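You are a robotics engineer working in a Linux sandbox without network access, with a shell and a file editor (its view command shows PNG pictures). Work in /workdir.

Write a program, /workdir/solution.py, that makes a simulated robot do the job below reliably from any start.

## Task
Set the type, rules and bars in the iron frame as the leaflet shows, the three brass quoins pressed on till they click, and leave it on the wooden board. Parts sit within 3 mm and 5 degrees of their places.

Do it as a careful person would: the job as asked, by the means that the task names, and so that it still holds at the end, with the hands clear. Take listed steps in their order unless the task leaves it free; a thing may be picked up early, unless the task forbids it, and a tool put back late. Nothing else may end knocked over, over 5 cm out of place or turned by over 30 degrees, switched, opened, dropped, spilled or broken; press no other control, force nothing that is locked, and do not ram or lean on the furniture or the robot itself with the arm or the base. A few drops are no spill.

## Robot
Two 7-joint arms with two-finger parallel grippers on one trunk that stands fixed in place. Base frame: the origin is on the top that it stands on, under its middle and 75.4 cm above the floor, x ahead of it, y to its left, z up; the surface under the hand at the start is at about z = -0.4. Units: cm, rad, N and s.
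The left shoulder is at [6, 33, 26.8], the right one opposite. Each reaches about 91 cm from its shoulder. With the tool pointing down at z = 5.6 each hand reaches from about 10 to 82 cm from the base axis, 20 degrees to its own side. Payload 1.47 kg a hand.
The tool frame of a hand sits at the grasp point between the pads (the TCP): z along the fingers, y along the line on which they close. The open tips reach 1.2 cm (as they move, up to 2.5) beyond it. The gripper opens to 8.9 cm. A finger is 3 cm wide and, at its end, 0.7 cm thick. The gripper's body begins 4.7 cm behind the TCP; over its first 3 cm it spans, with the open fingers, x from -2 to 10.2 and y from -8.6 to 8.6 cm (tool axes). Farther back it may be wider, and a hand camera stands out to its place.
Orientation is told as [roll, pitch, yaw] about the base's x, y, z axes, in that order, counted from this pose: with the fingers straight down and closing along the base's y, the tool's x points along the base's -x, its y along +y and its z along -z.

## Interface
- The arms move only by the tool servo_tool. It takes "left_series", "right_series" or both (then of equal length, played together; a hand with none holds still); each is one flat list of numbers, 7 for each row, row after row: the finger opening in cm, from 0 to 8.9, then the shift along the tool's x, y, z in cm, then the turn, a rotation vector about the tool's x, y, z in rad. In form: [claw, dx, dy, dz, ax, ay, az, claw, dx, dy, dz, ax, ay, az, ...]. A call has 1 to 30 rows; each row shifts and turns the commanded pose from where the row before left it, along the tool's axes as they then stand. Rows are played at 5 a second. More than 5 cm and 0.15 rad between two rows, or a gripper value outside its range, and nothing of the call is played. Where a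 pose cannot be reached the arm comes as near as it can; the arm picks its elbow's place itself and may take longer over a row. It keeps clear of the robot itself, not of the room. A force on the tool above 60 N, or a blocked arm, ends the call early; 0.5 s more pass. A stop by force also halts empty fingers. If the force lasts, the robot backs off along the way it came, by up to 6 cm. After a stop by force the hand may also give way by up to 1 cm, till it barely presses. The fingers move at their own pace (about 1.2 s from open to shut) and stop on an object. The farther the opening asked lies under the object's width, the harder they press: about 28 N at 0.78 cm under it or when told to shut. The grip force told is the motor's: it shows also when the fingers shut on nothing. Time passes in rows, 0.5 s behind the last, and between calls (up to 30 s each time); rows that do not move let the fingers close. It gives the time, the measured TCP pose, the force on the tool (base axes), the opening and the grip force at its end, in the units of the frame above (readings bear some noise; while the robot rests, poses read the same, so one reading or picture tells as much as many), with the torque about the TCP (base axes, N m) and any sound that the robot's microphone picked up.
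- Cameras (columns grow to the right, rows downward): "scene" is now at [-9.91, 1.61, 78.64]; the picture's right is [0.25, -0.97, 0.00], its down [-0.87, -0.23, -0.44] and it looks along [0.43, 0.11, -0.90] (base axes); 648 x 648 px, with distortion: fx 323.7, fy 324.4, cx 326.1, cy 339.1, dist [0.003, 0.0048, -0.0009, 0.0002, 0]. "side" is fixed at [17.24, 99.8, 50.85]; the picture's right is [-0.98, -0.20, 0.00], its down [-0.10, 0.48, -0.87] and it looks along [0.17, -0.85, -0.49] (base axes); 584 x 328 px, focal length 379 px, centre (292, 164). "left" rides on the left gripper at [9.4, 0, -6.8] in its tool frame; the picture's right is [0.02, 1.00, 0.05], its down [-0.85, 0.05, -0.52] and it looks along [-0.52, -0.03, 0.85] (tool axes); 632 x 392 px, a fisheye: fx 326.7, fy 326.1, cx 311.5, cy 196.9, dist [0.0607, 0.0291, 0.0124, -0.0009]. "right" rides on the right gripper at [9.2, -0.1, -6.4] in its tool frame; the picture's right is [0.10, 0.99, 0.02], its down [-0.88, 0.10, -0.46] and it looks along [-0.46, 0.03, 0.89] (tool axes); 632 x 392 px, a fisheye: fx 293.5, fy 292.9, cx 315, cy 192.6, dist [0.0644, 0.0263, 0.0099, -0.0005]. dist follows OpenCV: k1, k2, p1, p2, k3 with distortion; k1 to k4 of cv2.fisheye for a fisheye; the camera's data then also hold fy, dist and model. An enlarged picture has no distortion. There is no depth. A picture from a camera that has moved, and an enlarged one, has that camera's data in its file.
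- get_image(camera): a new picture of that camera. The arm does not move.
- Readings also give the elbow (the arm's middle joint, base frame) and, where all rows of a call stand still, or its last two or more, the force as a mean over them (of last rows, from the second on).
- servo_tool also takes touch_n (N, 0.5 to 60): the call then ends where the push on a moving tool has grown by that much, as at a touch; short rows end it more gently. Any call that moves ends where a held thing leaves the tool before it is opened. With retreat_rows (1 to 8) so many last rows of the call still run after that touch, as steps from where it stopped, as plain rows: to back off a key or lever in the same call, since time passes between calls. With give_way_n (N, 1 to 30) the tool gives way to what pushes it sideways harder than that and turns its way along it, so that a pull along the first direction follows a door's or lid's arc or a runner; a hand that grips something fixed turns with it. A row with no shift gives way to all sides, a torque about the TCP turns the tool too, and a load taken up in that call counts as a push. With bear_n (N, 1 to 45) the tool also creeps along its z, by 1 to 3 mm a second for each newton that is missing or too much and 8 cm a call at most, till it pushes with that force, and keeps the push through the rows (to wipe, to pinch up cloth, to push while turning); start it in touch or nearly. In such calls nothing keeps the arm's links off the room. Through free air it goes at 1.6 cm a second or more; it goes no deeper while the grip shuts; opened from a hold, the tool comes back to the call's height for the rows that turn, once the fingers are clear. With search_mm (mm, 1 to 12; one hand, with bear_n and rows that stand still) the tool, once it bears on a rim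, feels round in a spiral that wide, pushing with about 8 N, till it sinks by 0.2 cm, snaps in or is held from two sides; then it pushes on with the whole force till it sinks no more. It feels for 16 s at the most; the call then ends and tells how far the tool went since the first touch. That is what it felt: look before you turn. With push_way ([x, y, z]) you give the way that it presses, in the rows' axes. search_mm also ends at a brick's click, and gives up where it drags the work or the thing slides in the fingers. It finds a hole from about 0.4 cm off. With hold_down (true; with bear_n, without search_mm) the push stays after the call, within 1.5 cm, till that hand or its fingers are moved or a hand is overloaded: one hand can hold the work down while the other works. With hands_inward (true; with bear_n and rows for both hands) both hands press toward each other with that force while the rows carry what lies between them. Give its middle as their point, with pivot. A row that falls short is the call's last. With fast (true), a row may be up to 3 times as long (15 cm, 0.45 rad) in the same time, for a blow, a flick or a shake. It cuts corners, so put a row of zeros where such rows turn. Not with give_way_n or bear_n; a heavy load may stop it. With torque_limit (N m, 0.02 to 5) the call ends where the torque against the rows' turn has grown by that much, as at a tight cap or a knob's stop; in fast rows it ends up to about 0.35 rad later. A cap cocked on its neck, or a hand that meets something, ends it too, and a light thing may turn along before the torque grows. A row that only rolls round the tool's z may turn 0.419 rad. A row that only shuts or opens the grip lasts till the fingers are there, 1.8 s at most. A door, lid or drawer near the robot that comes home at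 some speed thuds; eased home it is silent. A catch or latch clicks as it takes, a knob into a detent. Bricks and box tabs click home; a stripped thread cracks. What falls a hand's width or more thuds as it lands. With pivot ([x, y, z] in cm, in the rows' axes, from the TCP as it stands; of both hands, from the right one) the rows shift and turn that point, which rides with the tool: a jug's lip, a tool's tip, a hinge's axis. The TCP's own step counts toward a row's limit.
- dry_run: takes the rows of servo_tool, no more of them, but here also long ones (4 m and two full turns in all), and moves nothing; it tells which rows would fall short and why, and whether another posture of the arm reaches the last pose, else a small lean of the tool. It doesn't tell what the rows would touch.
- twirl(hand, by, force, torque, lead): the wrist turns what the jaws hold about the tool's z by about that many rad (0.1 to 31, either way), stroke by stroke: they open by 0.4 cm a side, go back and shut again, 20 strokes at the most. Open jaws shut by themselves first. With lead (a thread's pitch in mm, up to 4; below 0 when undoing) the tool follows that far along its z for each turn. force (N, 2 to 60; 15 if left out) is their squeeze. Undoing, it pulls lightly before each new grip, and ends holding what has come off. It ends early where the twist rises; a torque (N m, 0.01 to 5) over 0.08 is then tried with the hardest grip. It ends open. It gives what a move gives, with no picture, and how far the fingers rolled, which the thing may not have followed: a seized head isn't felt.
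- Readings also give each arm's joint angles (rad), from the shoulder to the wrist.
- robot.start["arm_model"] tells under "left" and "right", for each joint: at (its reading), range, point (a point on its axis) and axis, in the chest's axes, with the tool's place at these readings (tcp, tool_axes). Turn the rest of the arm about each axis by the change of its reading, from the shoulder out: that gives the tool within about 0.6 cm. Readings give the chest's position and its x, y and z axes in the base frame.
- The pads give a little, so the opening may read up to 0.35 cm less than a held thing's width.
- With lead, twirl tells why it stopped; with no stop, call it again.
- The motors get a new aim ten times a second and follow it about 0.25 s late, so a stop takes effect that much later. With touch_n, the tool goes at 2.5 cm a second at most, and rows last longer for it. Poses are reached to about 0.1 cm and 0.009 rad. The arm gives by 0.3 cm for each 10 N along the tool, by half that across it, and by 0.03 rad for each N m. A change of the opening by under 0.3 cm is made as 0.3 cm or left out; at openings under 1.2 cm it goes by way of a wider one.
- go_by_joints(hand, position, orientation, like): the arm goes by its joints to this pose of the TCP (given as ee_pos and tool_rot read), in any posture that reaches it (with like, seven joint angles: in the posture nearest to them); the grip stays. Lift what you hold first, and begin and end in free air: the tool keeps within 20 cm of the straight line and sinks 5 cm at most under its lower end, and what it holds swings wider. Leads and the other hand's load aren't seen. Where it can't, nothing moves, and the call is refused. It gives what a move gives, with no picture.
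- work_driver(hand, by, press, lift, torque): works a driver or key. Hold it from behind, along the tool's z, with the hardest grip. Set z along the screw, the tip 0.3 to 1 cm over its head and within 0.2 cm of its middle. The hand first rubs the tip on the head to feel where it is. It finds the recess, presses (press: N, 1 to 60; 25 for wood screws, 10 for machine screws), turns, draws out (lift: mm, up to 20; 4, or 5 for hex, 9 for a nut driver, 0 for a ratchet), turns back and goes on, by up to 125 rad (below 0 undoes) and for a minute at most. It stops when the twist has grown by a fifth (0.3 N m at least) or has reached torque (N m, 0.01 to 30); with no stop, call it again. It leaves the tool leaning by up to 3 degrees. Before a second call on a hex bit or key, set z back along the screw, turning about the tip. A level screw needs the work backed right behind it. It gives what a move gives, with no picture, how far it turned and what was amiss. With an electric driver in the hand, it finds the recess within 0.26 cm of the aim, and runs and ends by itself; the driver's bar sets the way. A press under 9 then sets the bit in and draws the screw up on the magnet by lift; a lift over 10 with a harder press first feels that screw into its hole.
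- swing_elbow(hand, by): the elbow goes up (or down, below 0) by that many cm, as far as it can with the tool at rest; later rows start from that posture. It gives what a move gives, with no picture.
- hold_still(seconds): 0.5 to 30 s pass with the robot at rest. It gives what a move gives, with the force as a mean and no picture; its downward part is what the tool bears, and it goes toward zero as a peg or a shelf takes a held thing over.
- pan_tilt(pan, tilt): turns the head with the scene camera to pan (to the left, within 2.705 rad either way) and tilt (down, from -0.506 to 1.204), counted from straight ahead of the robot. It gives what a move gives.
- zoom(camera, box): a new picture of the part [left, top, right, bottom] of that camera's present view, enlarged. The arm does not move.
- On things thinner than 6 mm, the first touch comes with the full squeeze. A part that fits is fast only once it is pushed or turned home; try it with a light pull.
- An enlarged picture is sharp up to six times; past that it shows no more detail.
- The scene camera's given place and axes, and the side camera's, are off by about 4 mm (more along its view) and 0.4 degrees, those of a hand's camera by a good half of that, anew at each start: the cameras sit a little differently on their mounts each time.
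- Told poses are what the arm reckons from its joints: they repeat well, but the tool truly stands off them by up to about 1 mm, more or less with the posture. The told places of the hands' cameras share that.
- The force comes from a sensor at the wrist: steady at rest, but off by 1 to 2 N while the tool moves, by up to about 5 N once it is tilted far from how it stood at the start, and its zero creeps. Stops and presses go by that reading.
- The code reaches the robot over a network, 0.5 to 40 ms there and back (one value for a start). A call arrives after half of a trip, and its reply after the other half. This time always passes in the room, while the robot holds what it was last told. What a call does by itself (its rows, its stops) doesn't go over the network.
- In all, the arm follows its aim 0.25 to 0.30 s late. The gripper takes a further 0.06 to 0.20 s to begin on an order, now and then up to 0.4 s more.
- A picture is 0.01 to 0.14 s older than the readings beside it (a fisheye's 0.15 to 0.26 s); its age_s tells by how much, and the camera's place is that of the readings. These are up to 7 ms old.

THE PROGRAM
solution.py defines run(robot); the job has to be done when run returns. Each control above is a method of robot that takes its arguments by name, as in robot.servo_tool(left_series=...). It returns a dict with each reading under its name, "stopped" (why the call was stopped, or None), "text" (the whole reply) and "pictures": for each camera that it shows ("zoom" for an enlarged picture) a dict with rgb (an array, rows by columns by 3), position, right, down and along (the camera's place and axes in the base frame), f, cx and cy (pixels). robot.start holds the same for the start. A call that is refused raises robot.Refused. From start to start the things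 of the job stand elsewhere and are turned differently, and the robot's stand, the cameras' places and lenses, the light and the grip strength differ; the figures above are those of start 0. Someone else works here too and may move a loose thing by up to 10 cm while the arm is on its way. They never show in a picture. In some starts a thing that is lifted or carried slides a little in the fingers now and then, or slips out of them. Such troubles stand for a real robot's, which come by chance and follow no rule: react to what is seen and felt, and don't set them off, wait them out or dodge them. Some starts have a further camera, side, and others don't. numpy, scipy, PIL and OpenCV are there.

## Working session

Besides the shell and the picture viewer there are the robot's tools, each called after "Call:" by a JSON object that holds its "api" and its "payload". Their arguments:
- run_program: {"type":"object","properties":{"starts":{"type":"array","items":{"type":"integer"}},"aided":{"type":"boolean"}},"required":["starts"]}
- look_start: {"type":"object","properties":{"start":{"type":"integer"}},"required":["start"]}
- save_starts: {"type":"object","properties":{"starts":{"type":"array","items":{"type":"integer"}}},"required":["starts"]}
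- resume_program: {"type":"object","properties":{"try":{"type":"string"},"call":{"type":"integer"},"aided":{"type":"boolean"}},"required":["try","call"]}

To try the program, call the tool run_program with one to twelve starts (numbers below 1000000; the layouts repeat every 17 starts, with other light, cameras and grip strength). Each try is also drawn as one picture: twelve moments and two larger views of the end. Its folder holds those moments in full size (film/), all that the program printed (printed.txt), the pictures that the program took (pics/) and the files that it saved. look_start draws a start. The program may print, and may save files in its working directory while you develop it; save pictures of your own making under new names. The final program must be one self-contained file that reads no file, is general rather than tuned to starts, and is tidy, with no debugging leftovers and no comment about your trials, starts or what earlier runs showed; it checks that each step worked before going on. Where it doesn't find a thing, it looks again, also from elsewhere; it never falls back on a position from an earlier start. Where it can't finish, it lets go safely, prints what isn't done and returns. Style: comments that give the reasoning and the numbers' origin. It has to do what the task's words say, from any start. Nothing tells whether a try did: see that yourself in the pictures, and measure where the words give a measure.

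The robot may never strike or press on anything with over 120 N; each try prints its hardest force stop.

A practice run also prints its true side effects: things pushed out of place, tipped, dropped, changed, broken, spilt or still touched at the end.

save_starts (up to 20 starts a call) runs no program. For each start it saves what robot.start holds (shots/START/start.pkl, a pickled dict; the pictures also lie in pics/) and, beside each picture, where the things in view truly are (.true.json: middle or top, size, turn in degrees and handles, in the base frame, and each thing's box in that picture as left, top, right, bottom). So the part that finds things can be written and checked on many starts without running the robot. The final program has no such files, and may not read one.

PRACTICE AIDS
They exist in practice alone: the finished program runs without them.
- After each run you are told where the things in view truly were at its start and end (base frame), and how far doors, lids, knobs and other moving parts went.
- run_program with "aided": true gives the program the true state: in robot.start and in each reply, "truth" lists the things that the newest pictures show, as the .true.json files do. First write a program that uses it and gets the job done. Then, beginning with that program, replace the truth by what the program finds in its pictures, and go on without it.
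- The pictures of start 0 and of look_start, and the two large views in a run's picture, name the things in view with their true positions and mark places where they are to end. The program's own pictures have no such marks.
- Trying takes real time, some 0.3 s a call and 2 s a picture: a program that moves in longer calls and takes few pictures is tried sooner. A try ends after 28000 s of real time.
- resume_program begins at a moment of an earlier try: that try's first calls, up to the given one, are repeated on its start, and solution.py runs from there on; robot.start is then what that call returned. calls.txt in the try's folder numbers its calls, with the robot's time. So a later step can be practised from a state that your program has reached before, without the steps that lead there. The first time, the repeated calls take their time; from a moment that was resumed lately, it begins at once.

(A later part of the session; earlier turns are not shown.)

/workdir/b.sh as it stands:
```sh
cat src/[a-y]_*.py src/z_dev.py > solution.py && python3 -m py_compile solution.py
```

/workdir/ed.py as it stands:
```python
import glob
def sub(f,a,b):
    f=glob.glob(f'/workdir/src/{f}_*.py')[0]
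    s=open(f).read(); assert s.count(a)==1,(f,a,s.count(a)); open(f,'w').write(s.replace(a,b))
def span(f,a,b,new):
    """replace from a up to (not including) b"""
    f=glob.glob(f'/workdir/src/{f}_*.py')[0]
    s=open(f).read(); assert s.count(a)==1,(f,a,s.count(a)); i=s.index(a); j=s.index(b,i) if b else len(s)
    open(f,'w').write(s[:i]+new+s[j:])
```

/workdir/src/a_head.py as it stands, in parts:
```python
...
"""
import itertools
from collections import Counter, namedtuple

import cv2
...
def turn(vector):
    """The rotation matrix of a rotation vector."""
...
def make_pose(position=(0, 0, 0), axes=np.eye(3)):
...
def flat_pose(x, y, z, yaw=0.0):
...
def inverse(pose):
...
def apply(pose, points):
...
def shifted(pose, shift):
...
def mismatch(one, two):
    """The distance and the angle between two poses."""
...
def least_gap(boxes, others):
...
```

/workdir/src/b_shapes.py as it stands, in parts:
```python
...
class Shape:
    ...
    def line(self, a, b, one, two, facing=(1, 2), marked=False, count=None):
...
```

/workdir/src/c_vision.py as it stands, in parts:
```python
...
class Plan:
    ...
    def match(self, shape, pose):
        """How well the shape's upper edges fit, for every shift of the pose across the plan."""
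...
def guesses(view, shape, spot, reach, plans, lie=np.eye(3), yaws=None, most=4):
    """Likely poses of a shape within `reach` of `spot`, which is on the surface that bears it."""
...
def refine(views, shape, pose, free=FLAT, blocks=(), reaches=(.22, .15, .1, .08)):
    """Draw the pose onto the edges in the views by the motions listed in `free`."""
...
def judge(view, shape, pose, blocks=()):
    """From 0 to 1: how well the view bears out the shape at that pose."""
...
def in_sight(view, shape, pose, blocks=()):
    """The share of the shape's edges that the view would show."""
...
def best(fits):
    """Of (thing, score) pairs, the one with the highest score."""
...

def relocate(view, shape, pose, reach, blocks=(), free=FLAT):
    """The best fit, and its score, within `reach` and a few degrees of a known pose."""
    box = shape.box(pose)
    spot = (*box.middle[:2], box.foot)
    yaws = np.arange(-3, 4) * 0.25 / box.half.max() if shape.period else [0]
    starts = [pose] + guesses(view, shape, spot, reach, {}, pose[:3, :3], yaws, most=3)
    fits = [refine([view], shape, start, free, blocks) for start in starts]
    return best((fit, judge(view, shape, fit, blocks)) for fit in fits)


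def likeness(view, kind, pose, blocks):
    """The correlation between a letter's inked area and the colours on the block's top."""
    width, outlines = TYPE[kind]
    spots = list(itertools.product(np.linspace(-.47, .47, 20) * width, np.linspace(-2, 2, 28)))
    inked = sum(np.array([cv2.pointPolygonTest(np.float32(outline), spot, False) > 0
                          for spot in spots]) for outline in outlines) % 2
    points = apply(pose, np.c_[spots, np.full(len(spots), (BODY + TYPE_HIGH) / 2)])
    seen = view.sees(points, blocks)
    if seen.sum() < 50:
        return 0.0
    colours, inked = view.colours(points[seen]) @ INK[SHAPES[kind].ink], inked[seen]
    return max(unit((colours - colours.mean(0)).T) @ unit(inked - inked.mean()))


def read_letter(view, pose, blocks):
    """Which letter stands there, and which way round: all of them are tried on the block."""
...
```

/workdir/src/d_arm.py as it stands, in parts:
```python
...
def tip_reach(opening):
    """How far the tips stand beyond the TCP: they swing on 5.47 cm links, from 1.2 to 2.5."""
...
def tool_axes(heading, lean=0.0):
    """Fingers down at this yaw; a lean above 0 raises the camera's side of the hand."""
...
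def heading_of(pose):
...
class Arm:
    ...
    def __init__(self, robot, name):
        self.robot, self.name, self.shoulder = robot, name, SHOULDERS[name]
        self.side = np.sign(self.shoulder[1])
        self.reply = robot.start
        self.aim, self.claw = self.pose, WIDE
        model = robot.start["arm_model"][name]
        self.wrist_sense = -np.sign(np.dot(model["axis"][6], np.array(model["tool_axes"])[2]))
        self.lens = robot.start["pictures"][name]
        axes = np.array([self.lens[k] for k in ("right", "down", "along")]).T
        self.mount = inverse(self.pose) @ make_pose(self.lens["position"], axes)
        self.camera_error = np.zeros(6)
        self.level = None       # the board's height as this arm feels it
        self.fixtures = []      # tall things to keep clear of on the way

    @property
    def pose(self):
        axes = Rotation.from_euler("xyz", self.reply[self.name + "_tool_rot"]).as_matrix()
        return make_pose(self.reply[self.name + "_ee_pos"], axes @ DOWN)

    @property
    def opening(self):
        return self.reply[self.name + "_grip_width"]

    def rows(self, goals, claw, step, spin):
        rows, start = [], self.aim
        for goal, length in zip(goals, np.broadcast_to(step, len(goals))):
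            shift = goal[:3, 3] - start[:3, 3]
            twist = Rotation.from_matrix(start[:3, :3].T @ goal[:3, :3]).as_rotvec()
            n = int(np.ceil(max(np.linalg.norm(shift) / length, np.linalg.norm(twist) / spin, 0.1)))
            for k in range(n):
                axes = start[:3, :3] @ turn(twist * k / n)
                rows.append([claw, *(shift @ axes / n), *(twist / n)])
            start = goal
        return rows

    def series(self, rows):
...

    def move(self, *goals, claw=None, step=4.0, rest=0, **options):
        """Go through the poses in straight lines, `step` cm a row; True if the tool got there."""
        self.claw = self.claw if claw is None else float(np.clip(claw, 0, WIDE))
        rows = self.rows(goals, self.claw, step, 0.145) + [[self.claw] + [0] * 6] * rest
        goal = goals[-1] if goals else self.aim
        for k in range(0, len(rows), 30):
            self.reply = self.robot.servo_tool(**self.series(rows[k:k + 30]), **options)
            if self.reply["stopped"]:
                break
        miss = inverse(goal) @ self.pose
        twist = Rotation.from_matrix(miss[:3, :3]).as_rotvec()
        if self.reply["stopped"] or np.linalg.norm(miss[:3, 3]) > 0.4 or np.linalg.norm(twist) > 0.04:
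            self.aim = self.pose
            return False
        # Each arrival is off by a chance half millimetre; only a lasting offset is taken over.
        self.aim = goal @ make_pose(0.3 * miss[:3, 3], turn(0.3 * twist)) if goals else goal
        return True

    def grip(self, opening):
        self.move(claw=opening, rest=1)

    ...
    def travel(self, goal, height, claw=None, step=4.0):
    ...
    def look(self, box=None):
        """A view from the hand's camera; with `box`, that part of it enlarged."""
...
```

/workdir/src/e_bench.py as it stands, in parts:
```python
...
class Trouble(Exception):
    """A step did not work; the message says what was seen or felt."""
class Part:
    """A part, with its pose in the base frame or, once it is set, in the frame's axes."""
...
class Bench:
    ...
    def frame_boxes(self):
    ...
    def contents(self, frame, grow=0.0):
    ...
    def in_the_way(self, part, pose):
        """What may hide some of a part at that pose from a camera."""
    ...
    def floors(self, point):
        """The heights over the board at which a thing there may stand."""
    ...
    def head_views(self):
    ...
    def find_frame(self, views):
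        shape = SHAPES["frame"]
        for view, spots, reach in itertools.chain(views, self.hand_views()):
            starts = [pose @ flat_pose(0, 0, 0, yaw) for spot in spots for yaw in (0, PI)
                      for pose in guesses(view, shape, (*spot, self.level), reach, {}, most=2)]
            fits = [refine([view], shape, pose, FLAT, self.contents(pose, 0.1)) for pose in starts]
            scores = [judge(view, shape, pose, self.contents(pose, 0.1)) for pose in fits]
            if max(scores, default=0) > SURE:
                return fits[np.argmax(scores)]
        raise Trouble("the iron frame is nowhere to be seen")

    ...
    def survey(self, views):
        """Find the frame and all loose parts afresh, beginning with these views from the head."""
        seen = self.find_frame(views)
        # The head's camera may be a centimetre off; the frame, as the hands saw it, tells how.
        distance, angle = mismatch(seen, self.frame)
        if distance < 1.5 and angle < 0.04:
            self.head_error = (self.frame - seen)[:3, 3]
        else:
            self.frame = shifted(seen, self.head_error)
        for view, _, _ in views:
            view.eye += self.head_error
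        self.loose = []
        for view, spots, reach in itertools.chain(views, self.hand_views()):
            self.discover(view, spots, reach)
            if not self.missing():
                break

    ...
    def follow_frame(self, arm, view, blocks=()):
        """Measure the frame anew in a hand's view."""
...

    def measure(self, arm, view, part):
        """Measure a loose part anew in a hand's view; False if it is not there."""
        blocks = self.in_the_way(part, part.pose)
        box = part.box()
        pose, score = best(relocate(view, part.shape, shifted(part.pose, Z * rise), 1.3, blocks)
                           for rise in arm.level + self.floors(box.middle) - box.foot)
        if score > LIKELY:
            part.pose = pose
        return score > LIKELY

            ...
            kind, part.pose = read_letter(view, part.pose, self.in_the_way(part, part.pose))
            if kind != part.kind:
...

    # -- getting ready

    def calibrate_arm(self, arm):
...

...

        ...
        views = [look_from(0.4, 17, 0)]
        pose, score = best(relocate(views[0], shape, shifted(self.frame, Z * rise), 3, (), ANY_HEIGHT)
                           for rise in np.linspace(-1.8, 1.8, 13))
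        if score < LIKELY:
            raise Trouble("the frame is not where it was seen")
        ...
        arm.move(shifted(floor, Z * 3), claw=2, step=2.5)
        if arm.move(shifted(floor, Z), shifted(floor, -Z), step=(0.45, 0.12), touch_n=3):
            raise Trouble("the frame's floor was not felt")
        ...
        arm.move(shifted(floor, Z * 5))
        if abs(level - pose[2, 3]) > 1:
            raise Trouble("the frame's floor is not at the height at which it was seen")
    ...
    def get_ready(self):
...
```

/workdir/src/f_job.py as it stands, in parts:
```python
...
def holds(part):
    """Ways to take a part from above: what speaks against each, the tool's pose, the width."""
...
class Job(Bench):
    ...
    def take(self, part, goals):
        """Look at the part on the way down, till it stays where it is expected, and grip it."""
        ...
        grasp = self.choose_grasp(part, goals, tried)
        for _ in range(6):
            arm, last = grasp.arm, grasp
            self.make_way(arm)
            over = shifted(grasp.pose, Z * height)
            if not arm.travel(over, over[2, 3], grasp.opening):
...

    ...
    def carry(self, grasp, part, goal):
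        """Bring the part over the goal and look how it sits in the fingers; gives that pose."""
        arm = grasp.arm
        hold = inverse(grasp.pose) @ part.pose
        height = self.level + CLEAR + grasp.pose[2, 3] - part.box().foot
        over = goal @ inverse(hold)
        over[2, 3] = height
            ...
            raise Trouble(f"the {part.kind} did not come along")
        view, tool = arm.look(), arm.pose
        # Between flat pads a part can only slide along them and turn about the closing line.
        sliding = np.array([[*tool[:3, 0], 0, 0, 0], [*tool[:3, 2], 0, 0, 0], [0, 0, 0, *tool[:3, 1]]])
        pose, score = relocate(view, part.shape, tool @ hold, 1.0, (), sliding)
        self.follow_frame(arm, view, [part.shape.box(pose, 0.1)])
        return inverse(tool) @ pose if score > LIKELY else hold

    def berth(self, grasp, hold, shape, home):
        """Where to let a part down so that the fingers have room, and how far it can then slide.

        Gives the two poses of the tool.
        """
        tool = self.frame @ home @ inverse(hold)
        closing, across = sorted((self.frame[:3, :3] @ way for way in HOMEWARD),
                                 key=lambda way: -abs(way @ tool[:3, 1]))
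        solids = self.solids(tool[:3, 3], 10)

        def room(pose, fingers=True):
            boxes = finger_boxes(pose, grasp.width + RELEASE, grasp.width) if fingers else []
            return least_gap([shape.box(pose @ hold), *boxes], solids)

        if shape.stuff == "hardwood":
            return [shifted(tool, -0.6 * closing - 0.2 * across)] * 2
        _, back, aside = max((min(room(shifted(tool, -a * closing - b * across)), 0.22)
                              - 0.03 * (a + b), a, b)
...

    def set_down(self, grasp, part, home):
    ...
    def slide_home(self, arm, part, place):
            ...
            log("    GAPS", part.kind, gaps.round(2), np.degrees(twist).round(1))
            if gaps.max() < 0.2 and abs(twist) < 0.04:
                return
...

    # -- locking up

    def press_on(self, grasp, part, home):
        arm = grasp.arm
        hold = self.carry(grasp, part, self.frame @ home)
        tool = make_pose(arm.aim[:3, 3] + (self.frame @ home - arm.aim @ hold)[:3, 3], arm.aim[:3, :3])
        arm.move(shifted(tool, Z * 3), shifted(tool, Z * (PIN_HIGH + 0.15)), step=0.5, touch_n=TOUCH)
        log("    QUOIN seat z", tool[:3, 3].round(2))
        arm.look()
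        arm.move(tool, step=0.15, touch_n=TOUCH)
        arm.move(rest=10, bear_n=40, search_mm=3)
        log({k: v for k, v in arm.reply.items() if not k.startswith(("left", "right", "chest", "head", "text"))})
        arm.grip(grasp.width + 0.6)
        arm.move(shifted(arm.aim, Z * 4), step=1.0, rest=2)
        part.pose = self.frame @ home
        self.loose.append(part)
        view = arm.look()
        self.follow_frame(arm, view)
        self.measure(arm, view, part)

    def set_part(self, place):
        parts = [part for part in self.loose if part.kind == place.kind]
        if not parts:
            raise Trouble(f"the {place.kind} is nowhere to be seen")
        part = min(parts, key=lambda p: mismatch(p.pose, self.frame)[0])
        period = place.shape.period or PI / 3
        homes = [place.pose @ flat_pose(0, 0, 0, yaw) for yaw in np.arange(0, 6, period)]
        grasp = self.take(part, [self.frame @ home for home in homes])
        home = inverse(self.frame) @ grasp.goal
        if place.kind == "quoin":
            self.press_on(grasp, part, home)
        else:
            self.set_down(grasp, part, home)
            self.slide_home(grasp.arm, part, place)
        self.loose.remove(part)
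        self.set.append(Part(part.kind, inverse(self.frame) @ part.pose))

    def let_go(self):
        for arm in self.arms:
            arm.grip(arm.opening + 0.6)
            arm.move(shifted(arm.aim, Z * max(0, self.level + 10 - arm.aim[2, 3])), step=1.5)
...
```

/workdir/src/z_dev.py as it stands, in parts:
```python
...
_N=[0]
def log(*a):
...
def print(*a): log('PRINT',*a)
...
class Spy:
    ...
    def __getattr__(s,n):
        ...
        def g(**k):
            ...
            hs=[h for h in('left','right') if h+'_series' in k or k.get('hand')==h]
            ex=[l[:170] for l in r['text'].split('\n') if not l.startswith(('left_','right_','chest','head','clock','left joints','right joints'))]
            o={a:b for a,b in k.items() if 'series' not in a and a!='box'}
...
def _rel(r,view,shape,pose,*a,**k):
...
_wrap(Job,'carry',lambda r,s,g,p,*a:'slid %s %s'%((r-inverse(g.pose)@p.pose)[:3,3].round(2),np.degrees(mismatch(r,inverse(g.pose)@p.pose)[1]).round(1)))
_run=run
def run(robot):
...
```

```bash
cd /workdir && grep -A14 "===== rule" runs/009_start7/log.txt | grep -E " w 0\.[0-9]" | cut -c1-120 | head -2; python3 - <<'E'
from ed import *
# --- vision
span('c','def relocate(','def likeness','''def relocate(view, shape, pose, reach, blocks=(), free=FLAT, possible=None):
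    """The best possible fit, and its score, within `reach` and a few degrees of a known pose."""
    box = shape.box(pose)
    spot = (*box.middle[:2], box.foot)
    yaws = np.arange(-3, 4) * 0.25 / box.half.max() if shape.period else [0]
    starts = [pose] + guesses(view, shape, spot, reach, {}, pose[:3, :3], yaws, most=3)
    fits = filter(possible or len, [refine([view], shape, start, free, blocks) for start in starts])
    return best((fit, judge(view, shape, fit, blocks)) for fit in fits)


def find_height(view, shape, pose, blocks=()):
    """Like relocate, for a camera that may be off by some 2 cm in any direction."""
    return best(relocate(view, shape, shifted(pose, Z * rise), 3, blocks, ANY_HEIGHT)
                for rise in np.linspace(-2.1, 2.1, 15))


''')
sub('c',"""    fits = filter(possible or len, [refine([view], shape, start, free, blocks) for start in starts])
    return best((fit, judge(view, shape, fit, blocks)) for fit in fits)""","""    fits = [refine([view], shape, start, free, blocks) for start in starts]
    return best((fit, judge(view, shape, fit, blocks)) for fit in fits if possible(fit))""")
sub('c',"possible=None):","possible=lambda pose: True):")
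# --- arm
span('d','    def move(self','    def grip','''    def play(self, rows, **options):
        """Play the rows, listening for a catch to take; False if something stopped them."""
        for k in range(0, len(rows), 30):
            self.reply = self.robot.servo_tool(**self.series(rows[k:k + 30]), **options)
            self.clicks += bool(re.search("heard:.*(snap|click)", self.reply["text"]))
            if self.reply["stopped"]:
                return False
        return True

    def move(self, *goals, claw=None, step=4.0, rest=0, **options):
        """Go through the poses in straight lines, `step` cm a row; True if the tool got there."""
        self.claw = self.claw if claw is None else float(np.clip(claw, 0, WIDE))
        rows = self.rows(goals, self.claw, step, 0.145) + [[self.claw] + [0] * 6] * rest
        goal = goals[-1] if goals else self.aim
        played = self.play(rows, **options)
        miss = inverse(goal) @ self.pose
        twist = Rotation.from_matrix(miss[:3, :3]).as_rotvec()
        if not played or np.linalg.norm(miss[:3, 3]) > 0.4 or np.linalg.norm(twist) > 0.04:
            self.aim = self.pose
            return False
        # Each arrival is off by a chance half millimetre; only a lasting offset is taken over.
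        self.aim = goal @ make_pose(0.3 * miss[:3, 3], turn(0.3 * twist)) if goals else goal
        return True

    def rise(self, by, **options):
        return self.move(shifted(self.aim, Z * by), step=1.2, **options)

    def press(self, most):
        """From a touch, bear down ever harder till it clicks or the force is reached; then ease off.

        Under load the arm gives outward, by about 1 cm to 25 N, so each step also
        yields to the sideways force.  A step adds 8 N at the most.
        """
        start, zero, clicks = self.aim, self.force, self.clicks
        for _ in range(20):
            goal = shifted(self.aim, (*(self.force - zero)[:2] / 25, -0.24))
            if not self.play(self.rows([goal], self.claw, 0.2, 1)):
                self.aim = self.pose
                return
            self.aim = goal
            if self.clicks > clicks or (self.force - zero)[2] > most or self.pose[2, 3] < start[2, 3] - 0.7:
                break
        self.move(start, step=0.6)

''')
sub('d','''    def rows(self''','''    @property
    def force(self):
        return np.array(self.reply[self.name + "_wrist_force"])

    def rows(self''')
sub('d',"self.aim, self.claw = self.pose, WIDE","self.aim, self.claw, self.clicks = self.pose, WIDE, 0")
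sub('a',"import itertools\n","import itertools\nimport re\n")
# --- bench
span('e','''            fits = [refine([view], shape, pose, FLAT, self.contents''','''        raise Trouble("the iron''','''            pose, score = best(relocate(view, shape, pose, 1, self.contents(pose, 0.1))
                               for pose in starts)
            if score > 0.3:
                pose, score = find_height(view, shape, pose, self.contents(pose, 0.1))
            if score > LIKELY + 0.08:
                return pose
''')
sub('e',"if distance < 1.5 and angle < 0.04:","if distance < 2.5 and angle < 0.04:")
sub('e','''        pose, score = best(relocate(views[0], shape, shifted(self.frame, Z * rise), 3, (), ANY_HEIGHT)
                           for rise in np.linspace(-1.8, 1.8, 13))
''','''        pose, score = find_height(views[0], shape, self.frame)
''')
sub('e',"if abs(level - pose[2, 3]) > 1:","if abs(level - pose[2, 3]) > 1.3:")
sub('e',"arm.move(shifted(floor, Z), shifted(floor, -Z), step","arm.move(shifted(floor, Z), shifted(floor, -1.5 * Z), step")
span('e','    def measure(self','    # -- getting ready','''    def measure(self, arm, view, part, reach=1.3):
        """Measure a loose part anew in a hand's view; False if it is not there."""
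        blocks, box = self.in_the_way(part, part.pose), part.box()
        fixed = [other for other in self.contents(self.frame) + self.frame_boxes() if other.gap(box) < 3]
        pose, score = best(relocate(view, part.shape, shifted(part.pose, Z * rise), reach, blocks,
                                    possible=lambda p: least_gap([part.shape.box(p)], fixed) > -0.3)
                           for rise in arm.level + self.floors(box.middle) - box.foot)
        if score > LIKELY:
            part.pose = pose
        return score > LIKELY

    def inspect(self, arm, part):
        """Look at a loose part and what lies round it."""
        view = arm.look()
        if not self.measure(arm, view, part):
            raise Trouble(f"the {part.kind} is not where it was")
        if part.kind in TYPE:
            kind, part.pose = read_letter(view, part.pose, self.in_the_way(part, part.pose))
            if kind != part.kind:
                raise Trouble(f"what was taken for the {part.kind} is the {kind}")
        for other in self.loose:
            if (other is not part and other.box().gap(part.box()) < 3.5
                    and in_sight(view, other.shape, other.pose) > 0.7):
                self.measure(arm, view, other)

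''')
# --- job
span('f','''        view, tool = arm.look(), arm.pose''','''    def berth''','''        view, tool = arm.look(), arm.pose
        self.follow_frame(arm, view, [part.shape.box(tool @ hold, 0.2)])
        view.blocks = []        # the camera looks in between the pads
        # Between flat pads a part can only slide along them and turn about the closing line.
        # Depth and tilt show poorly, so they count only where they explain much more.
        flat = np.r_[np.c_[tool[:3, :2].T, np.zeros((2, 3))], [[0, 0, 0, *tool[:3, 2]]]]
        sliding = np.r_[flat, [[*tool[:3, 2], 0, 0, 0], [0, 0, 0, *tool[:3, 1]]]]
        fits = [(refine([view], part.shape, tool @ hold, flat), 0.1)]
        middle = part.shape.box(hold).middle
        for x, z, tilt in itertools.product((-.6, -.3, 0, .3, .6), (0, .4, .8), (-.3, -.15, 0, .15, .3)):
            start = tool @ make_pose(middle + (x, 0, z), turn(Y * tilt)) @ shifted(hold, -middle)
            fits.append((refine([view], part.shape, start, sliding), 0.0))
        pose, score = best((fit, judge(view, part.shape, fit) + bonus) for fit, bonus in fits)
        log("    INHAND", round(judge(view, part.shape, fits[0][0]), 2), round(max(judge(view, part.shape, f) for f, _ in fits[1:]), 2))
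        _rel((pose, score), view, part.shape, tool @ hold, 0)
        if score > LIKELY:
            seen = inverse(tool) @ pose
            slide = (part.shape.box(seen).middle - middle) * (1, 0, 1)
            tilt = Rotation.from_matrix(seen[:3, :3] @ hold[:3, :3].T).as_rotvec() * Y
            if np.linalg.norm(slide) > 0.25 or abs(tilt[1]) > 0.05:
                hold = make_pose(middle + slide, turn(tilt)) @ shifted(hold, -middle)
        return hold

''')
sub('f','''        hold = inverse(grasp.pose) @ part.pose
''','''        hold = inverse(grasp.pose) @ part.pose
        hold[::2, 3] = (inverse(arm.pose) @ part.pose)[::2, 3]
''')
sub('f','''        for _ in range(6):
            view = arm.look()
            self.follow_frame(arm, view)
            if not self.measure(arm, view, part):''','''        for pushes in range(6):
            view = arm.look()
            self.follow_frame(arm, view)
            if not (self.measure(arm, view, part, 0.4) or self.measure(arm, view, part, 2)):''')
sub('f',"if gaps.max() < 0.2 and abs(twist) < 0.04:","if gaps.max() < (0.2 if pushes else 0.05) and abs(twist) < 0.04:")
span('f','    # -- locking up','','''    # -- locking up

    def put_on_pin(self, grasp, part, home):
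        """The hole takes the pin from 1.5 mm off, so tries 2 mm apart leave no gap."""
        arm = grasp.arm
        hold = self.carry(grasp, part, self.frame @ home)
        seat = self.frame @ home @ inverse(hold)
        tries = [0.2 * np.array([i + j / 2, j * 0.87, 0]) for i in range(-2, 3) for j in range(-2, 3)]
        arm.move(shifted(seat, Z * 3), step=1.5)
        for offset in sorted(tries, key=np.linalg.norm)[:19]:
            arm.move(shifted(seat, offset + Z * 1.9), step=1.0)
            arm.move(shifted(seat, offset - Z * 0.2), step=0.2, touch_n=TOUCH)
            log("    QUOIN", offset.round(2), round(arm.pose[2, 3] - seat[2, 3], 2))
            if not arm.holds(grasp.width):
                raise Trouble("the quoin left the fingers")
            if arm.pose[2, 3] - seat[2, 3] < 0.55:
                arm.grip(grasp.width + 0.6)
                arm.rise(2.5)
                return
            arm.rise(0.6)
        raise Trouble("the quoin does not find its pin")

    def press_home(self, arm, place):
        """The pads cannot pass on enough force, so the shut fingertips press on the knob."""
        knob = apply(self.frame @ place.pose, Z * (place.shape.size[2] + tip_reach(0)))
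        knob = make_pose(knob, tool_axes(heading_of(arm.aim)))
        arm.travel(shifted(knob, Z * 1.2), knob[2, 3] + 1.2, 0)
        arm.grip(0)
        if arm.move(shifted(knob, -Z * 0.4), step=0.15, touch_n=TOUCH):
            raise Trouble("the quoin is not on its pin")
        z0 = arm.pose[2, 3] - knob[2, 3]
        arm.press(48)
        arm.rise(0.5)
        arm.move(shifted(knob, -Z * 0.4), step=0.15, touch_n=TOUCH)
        log("    PRESS", round(z0, 2), round(arm.pose[2, 3] - knob[2, 3], 2), arm.clicks)
        arm.rise(3)

    def set_part(self, place):
        parts = [part for part in self.loose if part.kind == place.kind]
        if not parts:
            raise Trouble(f"the {place.kind} is nowhere to be seen")
        part = min(parts, key=lambda p: mismatch(p.pose, self.frame)[0])
        period = place.shape.period or PI / 3
        homes = [place.pose @ flat_pose(0, 0, 0, yaw) for yaw in np.arange(0, 6, period)]
        grasp = self.take(part, [self.frame @ home for home in homes])
        home = inverse(self.frame) @ grasp.goal
        if place.kind == "quoin":
            self.put_on_pin(grasp, part, home)
            self.press_home(grasp.arm, place)
            self.set.append(place)
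        else:
            self.set_down(grasp, part, home)
            self.slide_home(grasp.arm, part, place)
            self.loose.remove(part)
            self.set.append(Part(part.kind, inverse(self.frame) @ part.pose))

    def let_go(self):
        for arm in self.arms:
            arm.grip(arm.opening + 0.6)
            arm.rise(max(0, self.level + 10 - arm.aim[2, 3]))
            arm.grip(WIDE)


def run(robot):
    job = Job(robot)
    job.get_ready()
    troubles = 0
    for place in PLACES:
        while troubles < 4:
            try:
                log("=====", place.kind)
                job.set_part(place)
                break
            except Trouble as trouble:
                troubles += 1 + 9 * ("nowhere" in str(trouble))
                print(trouble)
                job.let_go()
                min(job.arms, key=lambda a: a.aim[2, 3]).look()
                if troubles < 4:
                    job.survey(job.head_views())
    job.head_views()
''')
sub('z',"_run=run","""_sp=Job.set_part
def _set_part(s,*a):
    st={k:v for k,v in s.__dict__.items() if k in('frame','board','level','head_error')}
    st.update(loose=[(p.kind,p.pose) for p in s.loose],set=[(p.kind,p.pose) for p in s.set],arms=[{k:({a:b for a,b in v.items() if a!='pictures'} if k=='reply' else v) for k,v in m.__dict__.items() if k in('reply','aim','claw','clicks','camera_error','level','wrist_sense')} for m in s.arms])
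    with open('state.pkl','ab') as f: _p.dump((_N[0],st),f)
    return _sp(s,*a)
Job.set_part=_set_part
_run=run""")
sub('z',"'left_','right_','chest','head',","'left_','right_','chest','head ',")
E
sh b.sh; python3 t6.py
```

```text
0 23 [0.65 0.05 0.11] missing ['U', 'S'] bad [] [0.12 0.21]
1 24 [-0.32  0.83  0.42] missing ['rule', 'long bar', 'short bar', 'quoin', 'quoin', 'quoin'] bad [] [0.07 0.2 ]
2 24 [ 0.65  0.8  -0.09] missing ['rule'] bad [] [0.06 0.19]
4 24 [0.25 0.5  0.9 ] missing ['long bar', 'quoin', 'quoin'] bad [] [0.07 0.13]
5 25 [ 0.7  -0.3  -0.07] missing ['long bar', 'quoin'] bad [] [0.05 0.1 ]
7 25 [ 0.65 -0.11 -0.01] missing ['O', 'S'] bad [] [0.17 0.34]
8 23 [ 0.34 -0.18 -0.82] missing ['star', 'N', 'E', 'O'] bad [] [0.14 0.18]
10 22 [-0.26 -0.13 -0.05] missing ['N', 'U', 'short bar'] bad [] [0.08 0.15]
12 23 [ 0.13  0.19 -0.39] missing [] bad [] [0.15 0.35]
16 22 [ 0.07 -0.01 -0.21] missing ['T'] bad [] [0.17 0.25]
```

Call:
{"api": "run_program", "payload": {"starts": [102,103,104,108,114,115]}}

```text
start 102: the program ran to its end; ended at 341 s after 175 calls; force stops 0; side effects: none; picture: runs/014_start102/film.png
truly, at the start (base frame, cm): iron frame middle [30.3, 12.7, 1.5], turned -98.0 degrees; wooden board top [32.2, 12.4, -0.4], turned -98.0 degrees; wooden rule middle [36.5, -11.3, 1.7], turned -103.0 degrees; star ornament middle [36.1, 34.3, 1.7], turned -2.0 degrees; wood letter n middle [43.3, 48.3, 1.7], turned -86.0 degrees; wood letter e middle [35.2, 39.1, 1.7], turned 103.0 degrees; wood letter p middle [37.2, 48.3, 1.7], turned -109.0 degrees; wood letter o middle [40.3, 27.1, 1.7], turned -92.0 degrees; star ornament middle [28.9, 35.6, 1.7], turned 64.0 degrees; wooden rule middle [34.4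, -8.6, 1.7], turned 75.0 degrees; wood letter o middle [43.1, 38.1, 1.7], turned 131.0 degrees; wood letter i middle [26.1, 29.7, 1.7], turned -98.0 degrees; wood letter d middle [46.6, 15.9, 1.7], turned 82.0 degrees; wood letter u middle [12.0, 41.9, 0.8], turned -104.0 degrees; wood letter t middle [45.5, 22.3, 1.7], turned 42.0 degrees; wood letter s middle [28.6, 42.1, 1.7], turned -95.0 degrees
truly, at the end (base frame, cm): iron frame middle [30.3, 12.7, 1.5], turned -98.0 degrees; wooden board top [32.2, 12.4, -0.4], turned -98.0 degrees; wooden rule middle [36.5, -11.3, 1.7], turned -103.0 degrees; star ornament middle [36.1, 34.3, 1.7], turned -2.0 degrees; wood letter n middle [43.3, 48.3, 1.7], turned -86.0 degrees; wood letter e middle [35.2, 39.1, 1.7], turned 103.0 degrees; wood letter p middle [37.2, 48.3, 1.7], turned -109.0 degrees; wood letter o middle [40.3, 27.1, 1.7], turned -92.0 degrees; star ornament middle [28.9, 35.6, 1.7], turned 64.0 degrees; wooden rule middle [34.4, -8.6, 1.7], turned 75.0 degrees; wood letter o middle [43.1, 38.1, 1.7], turned 131.0 degrees; wood letter i middle [26.1, 29.7, 1.7], turned -98.0 degrees; wood letter d middle [46.6, 15.9, 1.7], turned 82.0 degrees; wood letter u middle [12.0, 41.9, 0.8], turned -104.0 degrees; wood letter t middle [45.5, 22.3, 1.7], turned 42.0 degrees; wood letter s middle [28.6, 42.1, 1.7], turned -95.0 degrees

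start 103: the program ran to its end; ended at 374 s after 193 calls; force stops 0; side effects: none; picture: runs/014_start103/film.png
truly, at the start (base frame, cm): iron frame middle [27.2, -17.5, 0.9], turned -91.0 degrees; wooden board top [29.1, -17.5, -1.0], turned -91.0 degrees; wooden rule middle [37.3, -37.1, 1.0], turned 83.0 degrees; star ornament middle [35.3, 0.6, 1.0], turned -30.0 degrees; wood letter n middle [38.0, 8.9, 1.0], turned -166.0 degrees; wood letter e middle [3.0, 17.1, 0.2], turned -134.0 degrees; wood letter p middle [28.8, 11.6, 1.0], turned 16.0 degrees; wood letter o middle [41.6, -4.3, 1.0], turned -39.0 degrees; star ornament middle [21.3, 4.6, 1.0], turned -54.0 degrees; wooden rule middle [34.3, -39.2, 1.0], turned 89.0 degrees; wood letter o middle [38.4, 15.2, 1.0], turned 150.0 degrees; wood letter i middle [21.3, -1.6, 1.0], turned -91.0 degrees; wood letter d middle [28.8, -1.7, 1.0], turned -91.0 degrees; wood letter u middle [11.1, 9.3, 0.2], turned 12.0 degrees; wood letter t middle [26.5, 16.8, 1.0], turned -79.0 degrees; wood letter s middle [40.2, -10.3, 1.0], turned 98.0 degrees
truly, at the end (base frame, cm): iron frame middle [27.2, -17.5, 0.9], turned -91.0 degrees; wooden board top [29.1, -17.5, -1.0], turned -91.0 degrees; wooden rule middle [33.4, -15.9, 1.5], turned 89.0 degrees; star ornament middle [35.3, 0.6, 1.0], turned -30.0 degrees; wood letter n middle [38.0, 8.9, 1.0], turned -166.0 degrees; wood letter e middle [3.0, 17.1, 0.2], turned -134.0 degrees; wood letter p middle [28.8, 11.6, 1.0], turned 16.0 degrees; wood letter o middle [41.6, -4.3, 1.0], turned -39.0 degrees; star ornament middle [21.3, 4.6, 1.0], turned -54.0 degrees; wooden rule middle [34.3, -39.2, 1.0], turned 89.0 degrees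; wood letter o middle [38.4, 15.2, 1.0], turned 150.0 degrees; wood letter i middle [21.3, -1.6, 1.0], turned -91.0 degrees; wood letter d middle [28.8, -1.7, 1.0], turned -91.0 degrees; wood letter u middle [11.1, 9.3, 0.2], turned 12.0 degrees; wood letter t middle [26.5, 16.8, 1.0], turned -79.0 degrees; wood letter s middle [40.2, -10.3, 1.0], turned 98.0 degrees

start 104: the program ran to its end; ended at 119 s after 56 calls; force stops 0; side effects: the hand isn't clear of forme rule; picture: runs/014_start104/film.png
truly, at the start (base frame, cm): iron frame middle [30.7, -6.3, 1.8], turned -77.0 degrees; wooden board top [32.6, -5.9, -0.1], turned -77.0 degrees; wooden rule middle [45.5, -25.6, 1.9], turned 104.0 degrees; star ornament middle [26.7, 17.0, 1.9], turned 117.0 degrees; wood letter n middle [41.6, 9.0, 1.9], turned -129.0 degrees; wood letter e middle [35.8, 11.7, 1.9], turned 14.0 degrees; wood letter p middle [25.4, 27.9, 1.9], turned 95.0 degrees; wood letter o middle [32.8, 29.9, 1.9], turned 136.0 degrees; star ornament middle [5.7, 10.1, 1.1], turned -86.0 degrees; wooden rule middle [42.3, -24.7, 1.9], turned 105.0 degrees; wood letter o middle [17.1, 26.5, 1.9], turned 96.0 degrees; wood letter i middle [21.2, 7.6, 1.9], turned -77.0 degrees; wood letter d middle [28.6, 9.3, 1.9], turned -77.0 degrees; wood letter u middle [32.7, 22.0, 1.9], turned 104.0 degrees; wood letter t middle [41.7, 15.1, 1.9], turned 23.0 degrees; wood letter s middle [16.4, 21.2, 1.9], turned 103.0 degrees
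truly, at the end (base frame, cm): iron frame middle [30.7, -6.3, 1.8], turned -77.0 degrees; wooden board top [32.6, -5.9, -0.1], turned -77.0 degrees; wooden rule middle [45.5, -25.6, 1.9], turned 104.0 degrees; star ornament middle [26.7, 17.0, 1.9], turned 117.0 degrees; wood letter n middle [41.6, 9.0, 1.9], turned -129.0 degrees; wood letter e middle [35.8, 11.7, 1.9], turned 14.0 degrees; wood letter p middle [25.4, 27.9, 1.9], turned 95.0 degrees; wood letter o middle [32.8, 29.9, 1.9], turned 136.0 degrees; star ornament middle [5.7, 10.1, 1.1], turned -86.0 degrees; wooden rule middle [42.3, -24.7, 1.9], turned 105.0 degrees; wood letter o middle [17.1, 26.5, 1.9], turned 96.0 degrees; wood letter i middle [21.2, 7.6, 1.9], turned -77.0 degrees; wood letter d middle [28.6, 9.3, 1.9], turned -77.0 degrees; wood letter u middle [32.7, 22.0, 1.9], turned 104.0 degrees; wood letter t middle [41.7, 15.1, 1.9], turned 23.0 degrees; wood letter s middle [16.4, 21.2, 1.9], turned 103.0 degrees
CRASH , in g
    t=_t.process_time(); r=f(*a,**k); m=say(r,*a,**k)
                                        ~~~^^^^^^^^^^
  File "solution.py", line 1442, in _rel
    return '%s %s %.2f d%.2f'%(_name(shape),P(r[0]),r[1],np.linalg.norm((r[0]-pose)[:3,3]))
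                                                                         ~~~~^~~~~
TypeError: unsupported operand type(s) for -: 'NoneType' and 'float'

start 108: the program ran to its end; ended at 457 s after 285 calls; force stops 0; side effects: none; picture: runs/014_start108/film.png
truly, at the start (base frame, cm): iron frame middle [25.7, 10.7, 1.6], turned -105.0 degrees; wooden board top [27.6, 10.2, -0.3], turned -105.0 degrees; wooden rule middle [31.4, -10.1, 1.7], turned 76.0 degrees; star ornament middle [39.6, 15.6, 1.7], turned 178.0 degrees; wood letter n middle [43.3, 38.2, 1.7], turned -116.0 degrees; wood letter e middle [14.4, 42.6, 0.9], turned 0.0 degrees; wood letter p middle [34.1, 33.8, 1.7], turned 45.0 degrees; wood letter o middle [39.1, 21.7, 1.7], turned 133.0 degrees; star ornament middle [25.0, 32.8, 1.7], turned 75.0 degrees; wooden rule middle [27.8, -11.4, 1.7], turned 75.0 degrees; wood letter o middle [40.0, 8.8, 1.7], turned -163.0 degrees; wood letter i middle [23.4, 27.1, 1.7], turned -105.0 degrees; wood letter d middle [31.0, 25.0, 1.7], turned -105.0 degrees; wood letter u middle [27.3, 45.7, 1.7], turned 70.0 degrees; wood letter t middle [40.8, 27.4, 1.7], turned 53.0 degrees; wood letter s middle [37.1, 39.8, 1.7], turned 77.0 degrees
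truly, at the end (base frame, cm): iron frame middle [25.7, 10.7, 1.6], turned -105.0 degrees; wooden board top [27.6, 10.2, -0.3], turned -105.0 degrees; wooden rule middle [26.3, 11.6, 2.2], turned 75.0 degrees; star ornament middle [31.9, 18.0, 2.2], turned -105.0 degrees; wood letter n middle [31.2, 15.4, 2.2], turned -105.0 degrees; wood letter e middle [30.5, 12.6, 2.2], turned -105.0 degrees; wood letter p middle [29.8, 10.0, 2.2], turned -105.0 degrees; wood letter o middle [39.1, 21.7, 1.7], turned 133.0 degrees; star ornament middle [28.3, 4.5, 2.2], turned 75.0 degrees; wooden rule middle [27.8, -11.4, 1.7], turned 75.0 degrees; wood letter o middle [29.0, 7.1, 2.2], turned -105.0 degrees; wood letter i middle [23.4, 27.1, 1.7], turned -105.0 degrees; wood letter d middle [31.0, 25.0, 1.7], turned -105.0 degrees; wood letter u middle [27.3, 45.7, 1.7], turned 70.0 degrees; wood letter t middle [40.9, 27.4, 1.7], turned 53.0 degrees; wood letter s middle [37.1, 39.8, 1.7], turned 77.0 degrees

start 114: the program ran to its end; ended at 480 s after 310 calls; force stops 0; side effects: none; picture: runs/014_start114/film.png
truly, at the start (base frame, cm): iron frame middle [28.8, -4.5, 1.7], turned -89.0 degrees; wooden board top [30.8, -4.5, -0.2], turned -89.0 degrees; wooden rule middle [40.6, -23.9, 1.9], turned 89.0 degrees; star ornament middle [29.9, 16.7, 1.9], turned 102.0 degrees; wood letter n middle [43.6, 2.5, 1.9], turned -125.0 degrees; wood letter e middle [3.2, 22.0, 1.0], turned 150.0 degrees; wood letter p middle [22.8, 29.1, 1.9], turned 11.0 degrees; wood letter o middle [36.9, 12.1, 1.9], turned 176.0 degrees; star ornament middle [20.7, 19.2, 1.9], turned 107.0 degrees; wooden rule middle [37.3, -27.5, 1.9], turned -100.0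 degrees; wood letter o middle [37.3, 27.3, 1.9], turned 25.0 degrees; wood letter i middle [22.1, 10.6, 1.9], turned -89.0 degrees; wood letter d middle [30.0, 10.8, 1.9], turned -89.0 degrees; wood letter u middle [37.2, 18.2, 1.9], turned -91.0 degrees; wood letter t middle [28.9, 30.0, 1.9], turned -144.0 degrees; wood letter s middle [29.8, 22.7, 1.9], turned 35.0 degrees
truly, at the end (base frame, cm): iron frame middle [28.8, -4.5, 1.7], turned -89.0 degrees; wooden board top [30.8, -4.5, -0.2], turned -89.0 degrees; wooden rule middle [35.5, -2.8, 2.4], turned 91.0 degrees; star ornament middle [32.8, 4.2, 2.4], turned 91.0 degrees; wood letter n middle [32.9, 1.5, 2.4], turned -89.0 degrees; wood letter e middle [32.8, -1.4, 2.4], turned -89.0 degrees; wood letter p middle [33.0, -4.1, 2.4], turned -89.0 degrees; wood letter o middle [32.9, -7.1, 2.4], turned 91.0 degrees; star ornament middle [32.9, -11.6, 2.4], turned 91.0 degrees; wooden rule middle [37.3, -27.5, 1.9], turned -100.0 degrees; wood letter o middle [37.3, 27.3, 1.9], turned 25.0 degrees; wood letter i middle [22.1, 10.6, 1.9], turned -89.0 degrees; wood letter d middle [30.0, 10.8, 1.9], turned -89.0 degrees; wood letter u middle [37.2, 18.2, 1.9], turned -91.0 degrees; wood letter t middle [28.9, 30.0, 1.9], turned -144.0 degrees; wood letter s middle [29.8, 22.7, 1.9], turned 35.0 degrees

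start 115: the program ran to its end; ended at 170 s after 87 calls; force stops 0; side effects: none; picture: runs/014_start115/film.png
truly, at the start (base frame, cm): iron frame middle [28.0, -0.6, 0.9], turned -91.0 degrees; wooden board top [29.9, -0.6, -1.0], turned -91.0 degrees; wooden rule middle [38.8, -23.7, 1.0], turned 91.0 degrees; star ornament middle [27.8, 20.7, 1.0], turned 78.0 degrees; wood letter n middle [37.1, 14.6, 1.0], turned 85.0 degrees; wood letter e middle [27.8, 28.0, 1.0], turned 69.0 degrees; wood letter p middle [42.9, 5.8, 1.0], turned -160.0 degrees; wood letter o middle [19.9, 33.1, 1.0], turned 124.0 degrees; star ornament middle [9.8, 22.0, 0.2], turned -179.0 degrees; wooden rule middle [35.4, -23.5, 1.0], turned 88.0 degrees; wood letter o middle [38.4, 33.3, 1.0], turned -154.0 degrees; wood letter i middle [22.0, 14.8, 1.0], turned -91.0 degrees; wood letter d middle [29.6, 14.7, 1.0], turned -91.0 degrees; wood letter u middle [39.0, 25.4, 1.0], turned -163.0 degrees; wood letter t middle [42.3, 13.4, 1.0], turned 121.0 degrees; wood letter s middle [20.1, 27.3, 1.0], turned -75.0 degrees
truly, at the end (base frame, cm): iron frame middle [28.0, -0.6, 0.9], turned -91.0 degrees; wooden board top [29.9, -0.6, -1.0], turned -91.0 degrees; wooden rule middle [38.8, -23.7, 1.0], turned 91.0 degrees; star ornament middle [27.8, 20.7, 1.0], turned 78.0 degrees; wood letter n middle [37.1, 14.6, 1.0], turned 85.0 degrees; wood letter e middle [27.8, 28.0, 1.0], turned 69.0 degrees; wood letter p middle [42.9, 5.8, 1.0], turned -160.0 degrees; wood letter o middle [19.9, 33.1, 1.0], turned 124.0 degrees; star ornament middle [9.8, 22.0, 0.2], turned -179.0 degrees; wooden rule middle [35.4, -23.5, 1.0], turned 88.0 degrees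; wood letter o middle [38.4, 33.3, 1.0], turned -154.0 degrees; wood letter i middle [22.0, 14.8, 1.0], turned -91.0 degrees; wood letter d middle [29.6, 14.7, 1.0], turned -91.0 degrees; wood letter u middle [39.0, 25.4, 1.0], turned -163.0 degrees; wood letter t middle [42.3, 13.4, 1.0], turned 121.0 degrees; wood letter s middle [20.1, 27.3, 1.0], turned -75.0 degrees
CRASH un
    try: _run(Spy(robot))
         ~~~~^^^^^^^^^^^^
  File "solution.py", line 1386, in run
    job.get_ready()
    ~~~~~~~~~~~~~^^
  File "solution.py", line 1080, in get_ready
    self.calibrate_arm(arm)
    ~~~~~~~~~~~~~~~~~~^^^^^
  File "solution.py", line 1065, in calibrate_arm
    raise Trouble("the views of the frame do not agree")
<run_path>.Trouble: the views of the frame do not agree
```

```bash
cd /workdir; cat > tr.py <<'E'
import sys,glob,re
for d in sorted(glob.glob(f'runs/{sys.argv[1]}*')):
    L=open(d+'/log.txt').read().split('\n'); print('##',d[5:],L[-2]); pic=None; rel=[]
    for i,l in enumerate(L):
        m=re.match(r'#(\d+) get_image',l)
        if m: pic=m.group(1); rel=[]
        m=re.match(r' +relocate (\w+ ?\w*) (\(.*\)|None) ([\d.]+)',l)
        if m: rel.append(m.group(1)[:2]+m.group(3)[1:])
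        if l.startswith('PRINT') or 'Trouble:' in l or 'Error' in l: print('  ',l.replace('PRINT ','')[:90],'@',pic,' '.join(rel[-4:]))
E
python3 tr.py 014; grep -h calibrate runs/014*/log.txt | grep -v -E "File|self" | sed -E 's/, \[[^]]*\]\)//g; s/[(]'"'"'//g' | cut -c1-170
```

```text
## 014_start102 real 507 cpu 118
   no hand can get at the rule @ 39 fr.85 fr.34 fr.49 fr.34
   no hand can get at the rule @ 72 fr.85 fr.35 fr.50 fr.35
   no hand can get at the rule @ 108 fr.85 fr.34 fr.50 fr.33
   no hand can get at the rule @ 136 fr.85 fr.36 fr.50 fr.34
## 014_start103 real 562 cpu 124
   the rule is not where it was put @ 69 fr.59 ru.17 ru.48
   the rule did not come down to the frame's floor @ 127 fr.64
   no hand can get at the rule @ 142 fr.55 fr.36 fr.44 fr.36
   no hand can get at the rule @ 166 fr.57 fr.36 fr.44 fr.36
## 014_start104 real 189 cpu 41
   TypeError: unsupported operand type(s) for -: 'NoneType' and 'float' @ 56 fr.53
## 014_start108 real 747 cpu 108
   the rule did not come down to the frame's floor @ 231 fr.75
   no hand can get at the rule @ 246 fr.80 fr.33 fr.45 fr.30
   no hand can get at the rule @ 258 fr.79 fr.32 fr.45 fr.30
   no hand can get at the rule @ 270 fr.80 fr.33 fr.45 fr.29
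## 014_start114 real 747 cpu 113
   the N did not come along @ 95 N.70 N.30
   the finger did not get behind the O @ 208 fr.77 O.88
   the fingers met something on the way down to the O @ 233 O.79
   the finger did not get behind the star @ 293 fr.71 st.84
## 014_start115 real 267 cpu 46
   <run_path>.Trouble: the views of the frame do not agree @ 87 
    calibrate [-0.15 -0.26 -0.23] [-0.11  0.16  0.08] (30.41 12.65 0.59 y-97.6 t0) [0.76', 0.80', 0.77', 0.78', 0.75'] 0.1s
    calibrate [-0.26 -0.16  0.26] [-0.17 -0.03 -0.07] (30.43 12.68 0.55 y-97.7 t0) [0.67', 0.74', 0.78', 0.77', 0.71'] 0.1s
    calibrate [ 0.   -0.04  0.37] [0.25 0.04 0.07] (27.25 -17.48 -0.18 y-90.7 t0) [0.83', 0.82', 0.82', 0.83', 0.82'] 0.1s
    calibrate [-0.09 -0.04 -0.44] [-0.19 -0.01  0.08] (27.18 -17.56 -0.09 y-90.9 t0) [0.81', 0.82', 0.82', 0.84', 0.82'] 0.1s
    calibrate [ 0.07  0.09 -0.01] [-0.02 -0.04  0.3 ] (30.73 -6.32 0.78 y-76.9 t0) [0.79', 0.82', 0.73', 0.75', 0.73'] 0.1s
    calibrate [-0.08 -0.23 -0.25] [ 0.12 -0.15  0.2 ] (30.71 -6.31 0.84 y-77.0 t0) [0.73', 0.64', 0.67', 0.65', 0.72'] 0.1s
    calibrate [ 0.02 -0.11  0.06] [-0.08  0.25  0.03] (25.73 10.66 0.59 y-105.0 t0) [0.74', 0.79', 0.84', 0.83', 0.74'] 0.1s
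    calibrate [ 0.11  0.04 -0.31] [-0.22 -0.19 -0.2 ] (25.74 10.62 0.55 y-104.9 t0) [0.60', 0.66', 0.78', 0.59', 0.70'] 0.1s
    calibrate [ 0.03 -0.08  0.22] [-0.1  -0.04  0.15] (28.87 -4.59 0.77 y-89.0 t0) [0.82', 0.79', 0.81', 0.82', 0.84'] 0.1s
    calibrate [-0.07  0.15 -0.45] [ 0.04 -0.02  0.22] (28.91 -4.51 0.79 y-89.0 t0) [0.71', 0.72', 0.61', 0.67', 0.68'] 0.1s
    calibrate [0.19 0.15 0.08] [-0.03 -0.06  0.18] (27.99 -0.73 -0.06 y-90.9 t0) [0.77', 0.83', 0.83', 0.78', 0.77'] 0.1s
    calibrate [-0.07  0.17 -0.18] [-0.33 -0.21 -0.14] (28.07 -0.45 -0.14 y-90.5 t0) [0.83', 0.72', 0.38', 0.42', 0.25'] 0.1s
    calibrate [-0.07  0.23 -0.18] [-0.14 -0.21 -0.08] (28.10 -0.37 -0.13 y-90.6 t0) [0.79', 0.61', 0.38', 0.40', 0.14'] 0.1s
    calibrate [-0.16  0.22 -0.17] [-0.19 -0.15 -0.06] (28.05 -0.48 -0.11 y-90.6 t0) [0.83', 0.74', 0.40', 0.41', 0.15'] 0.1s
```

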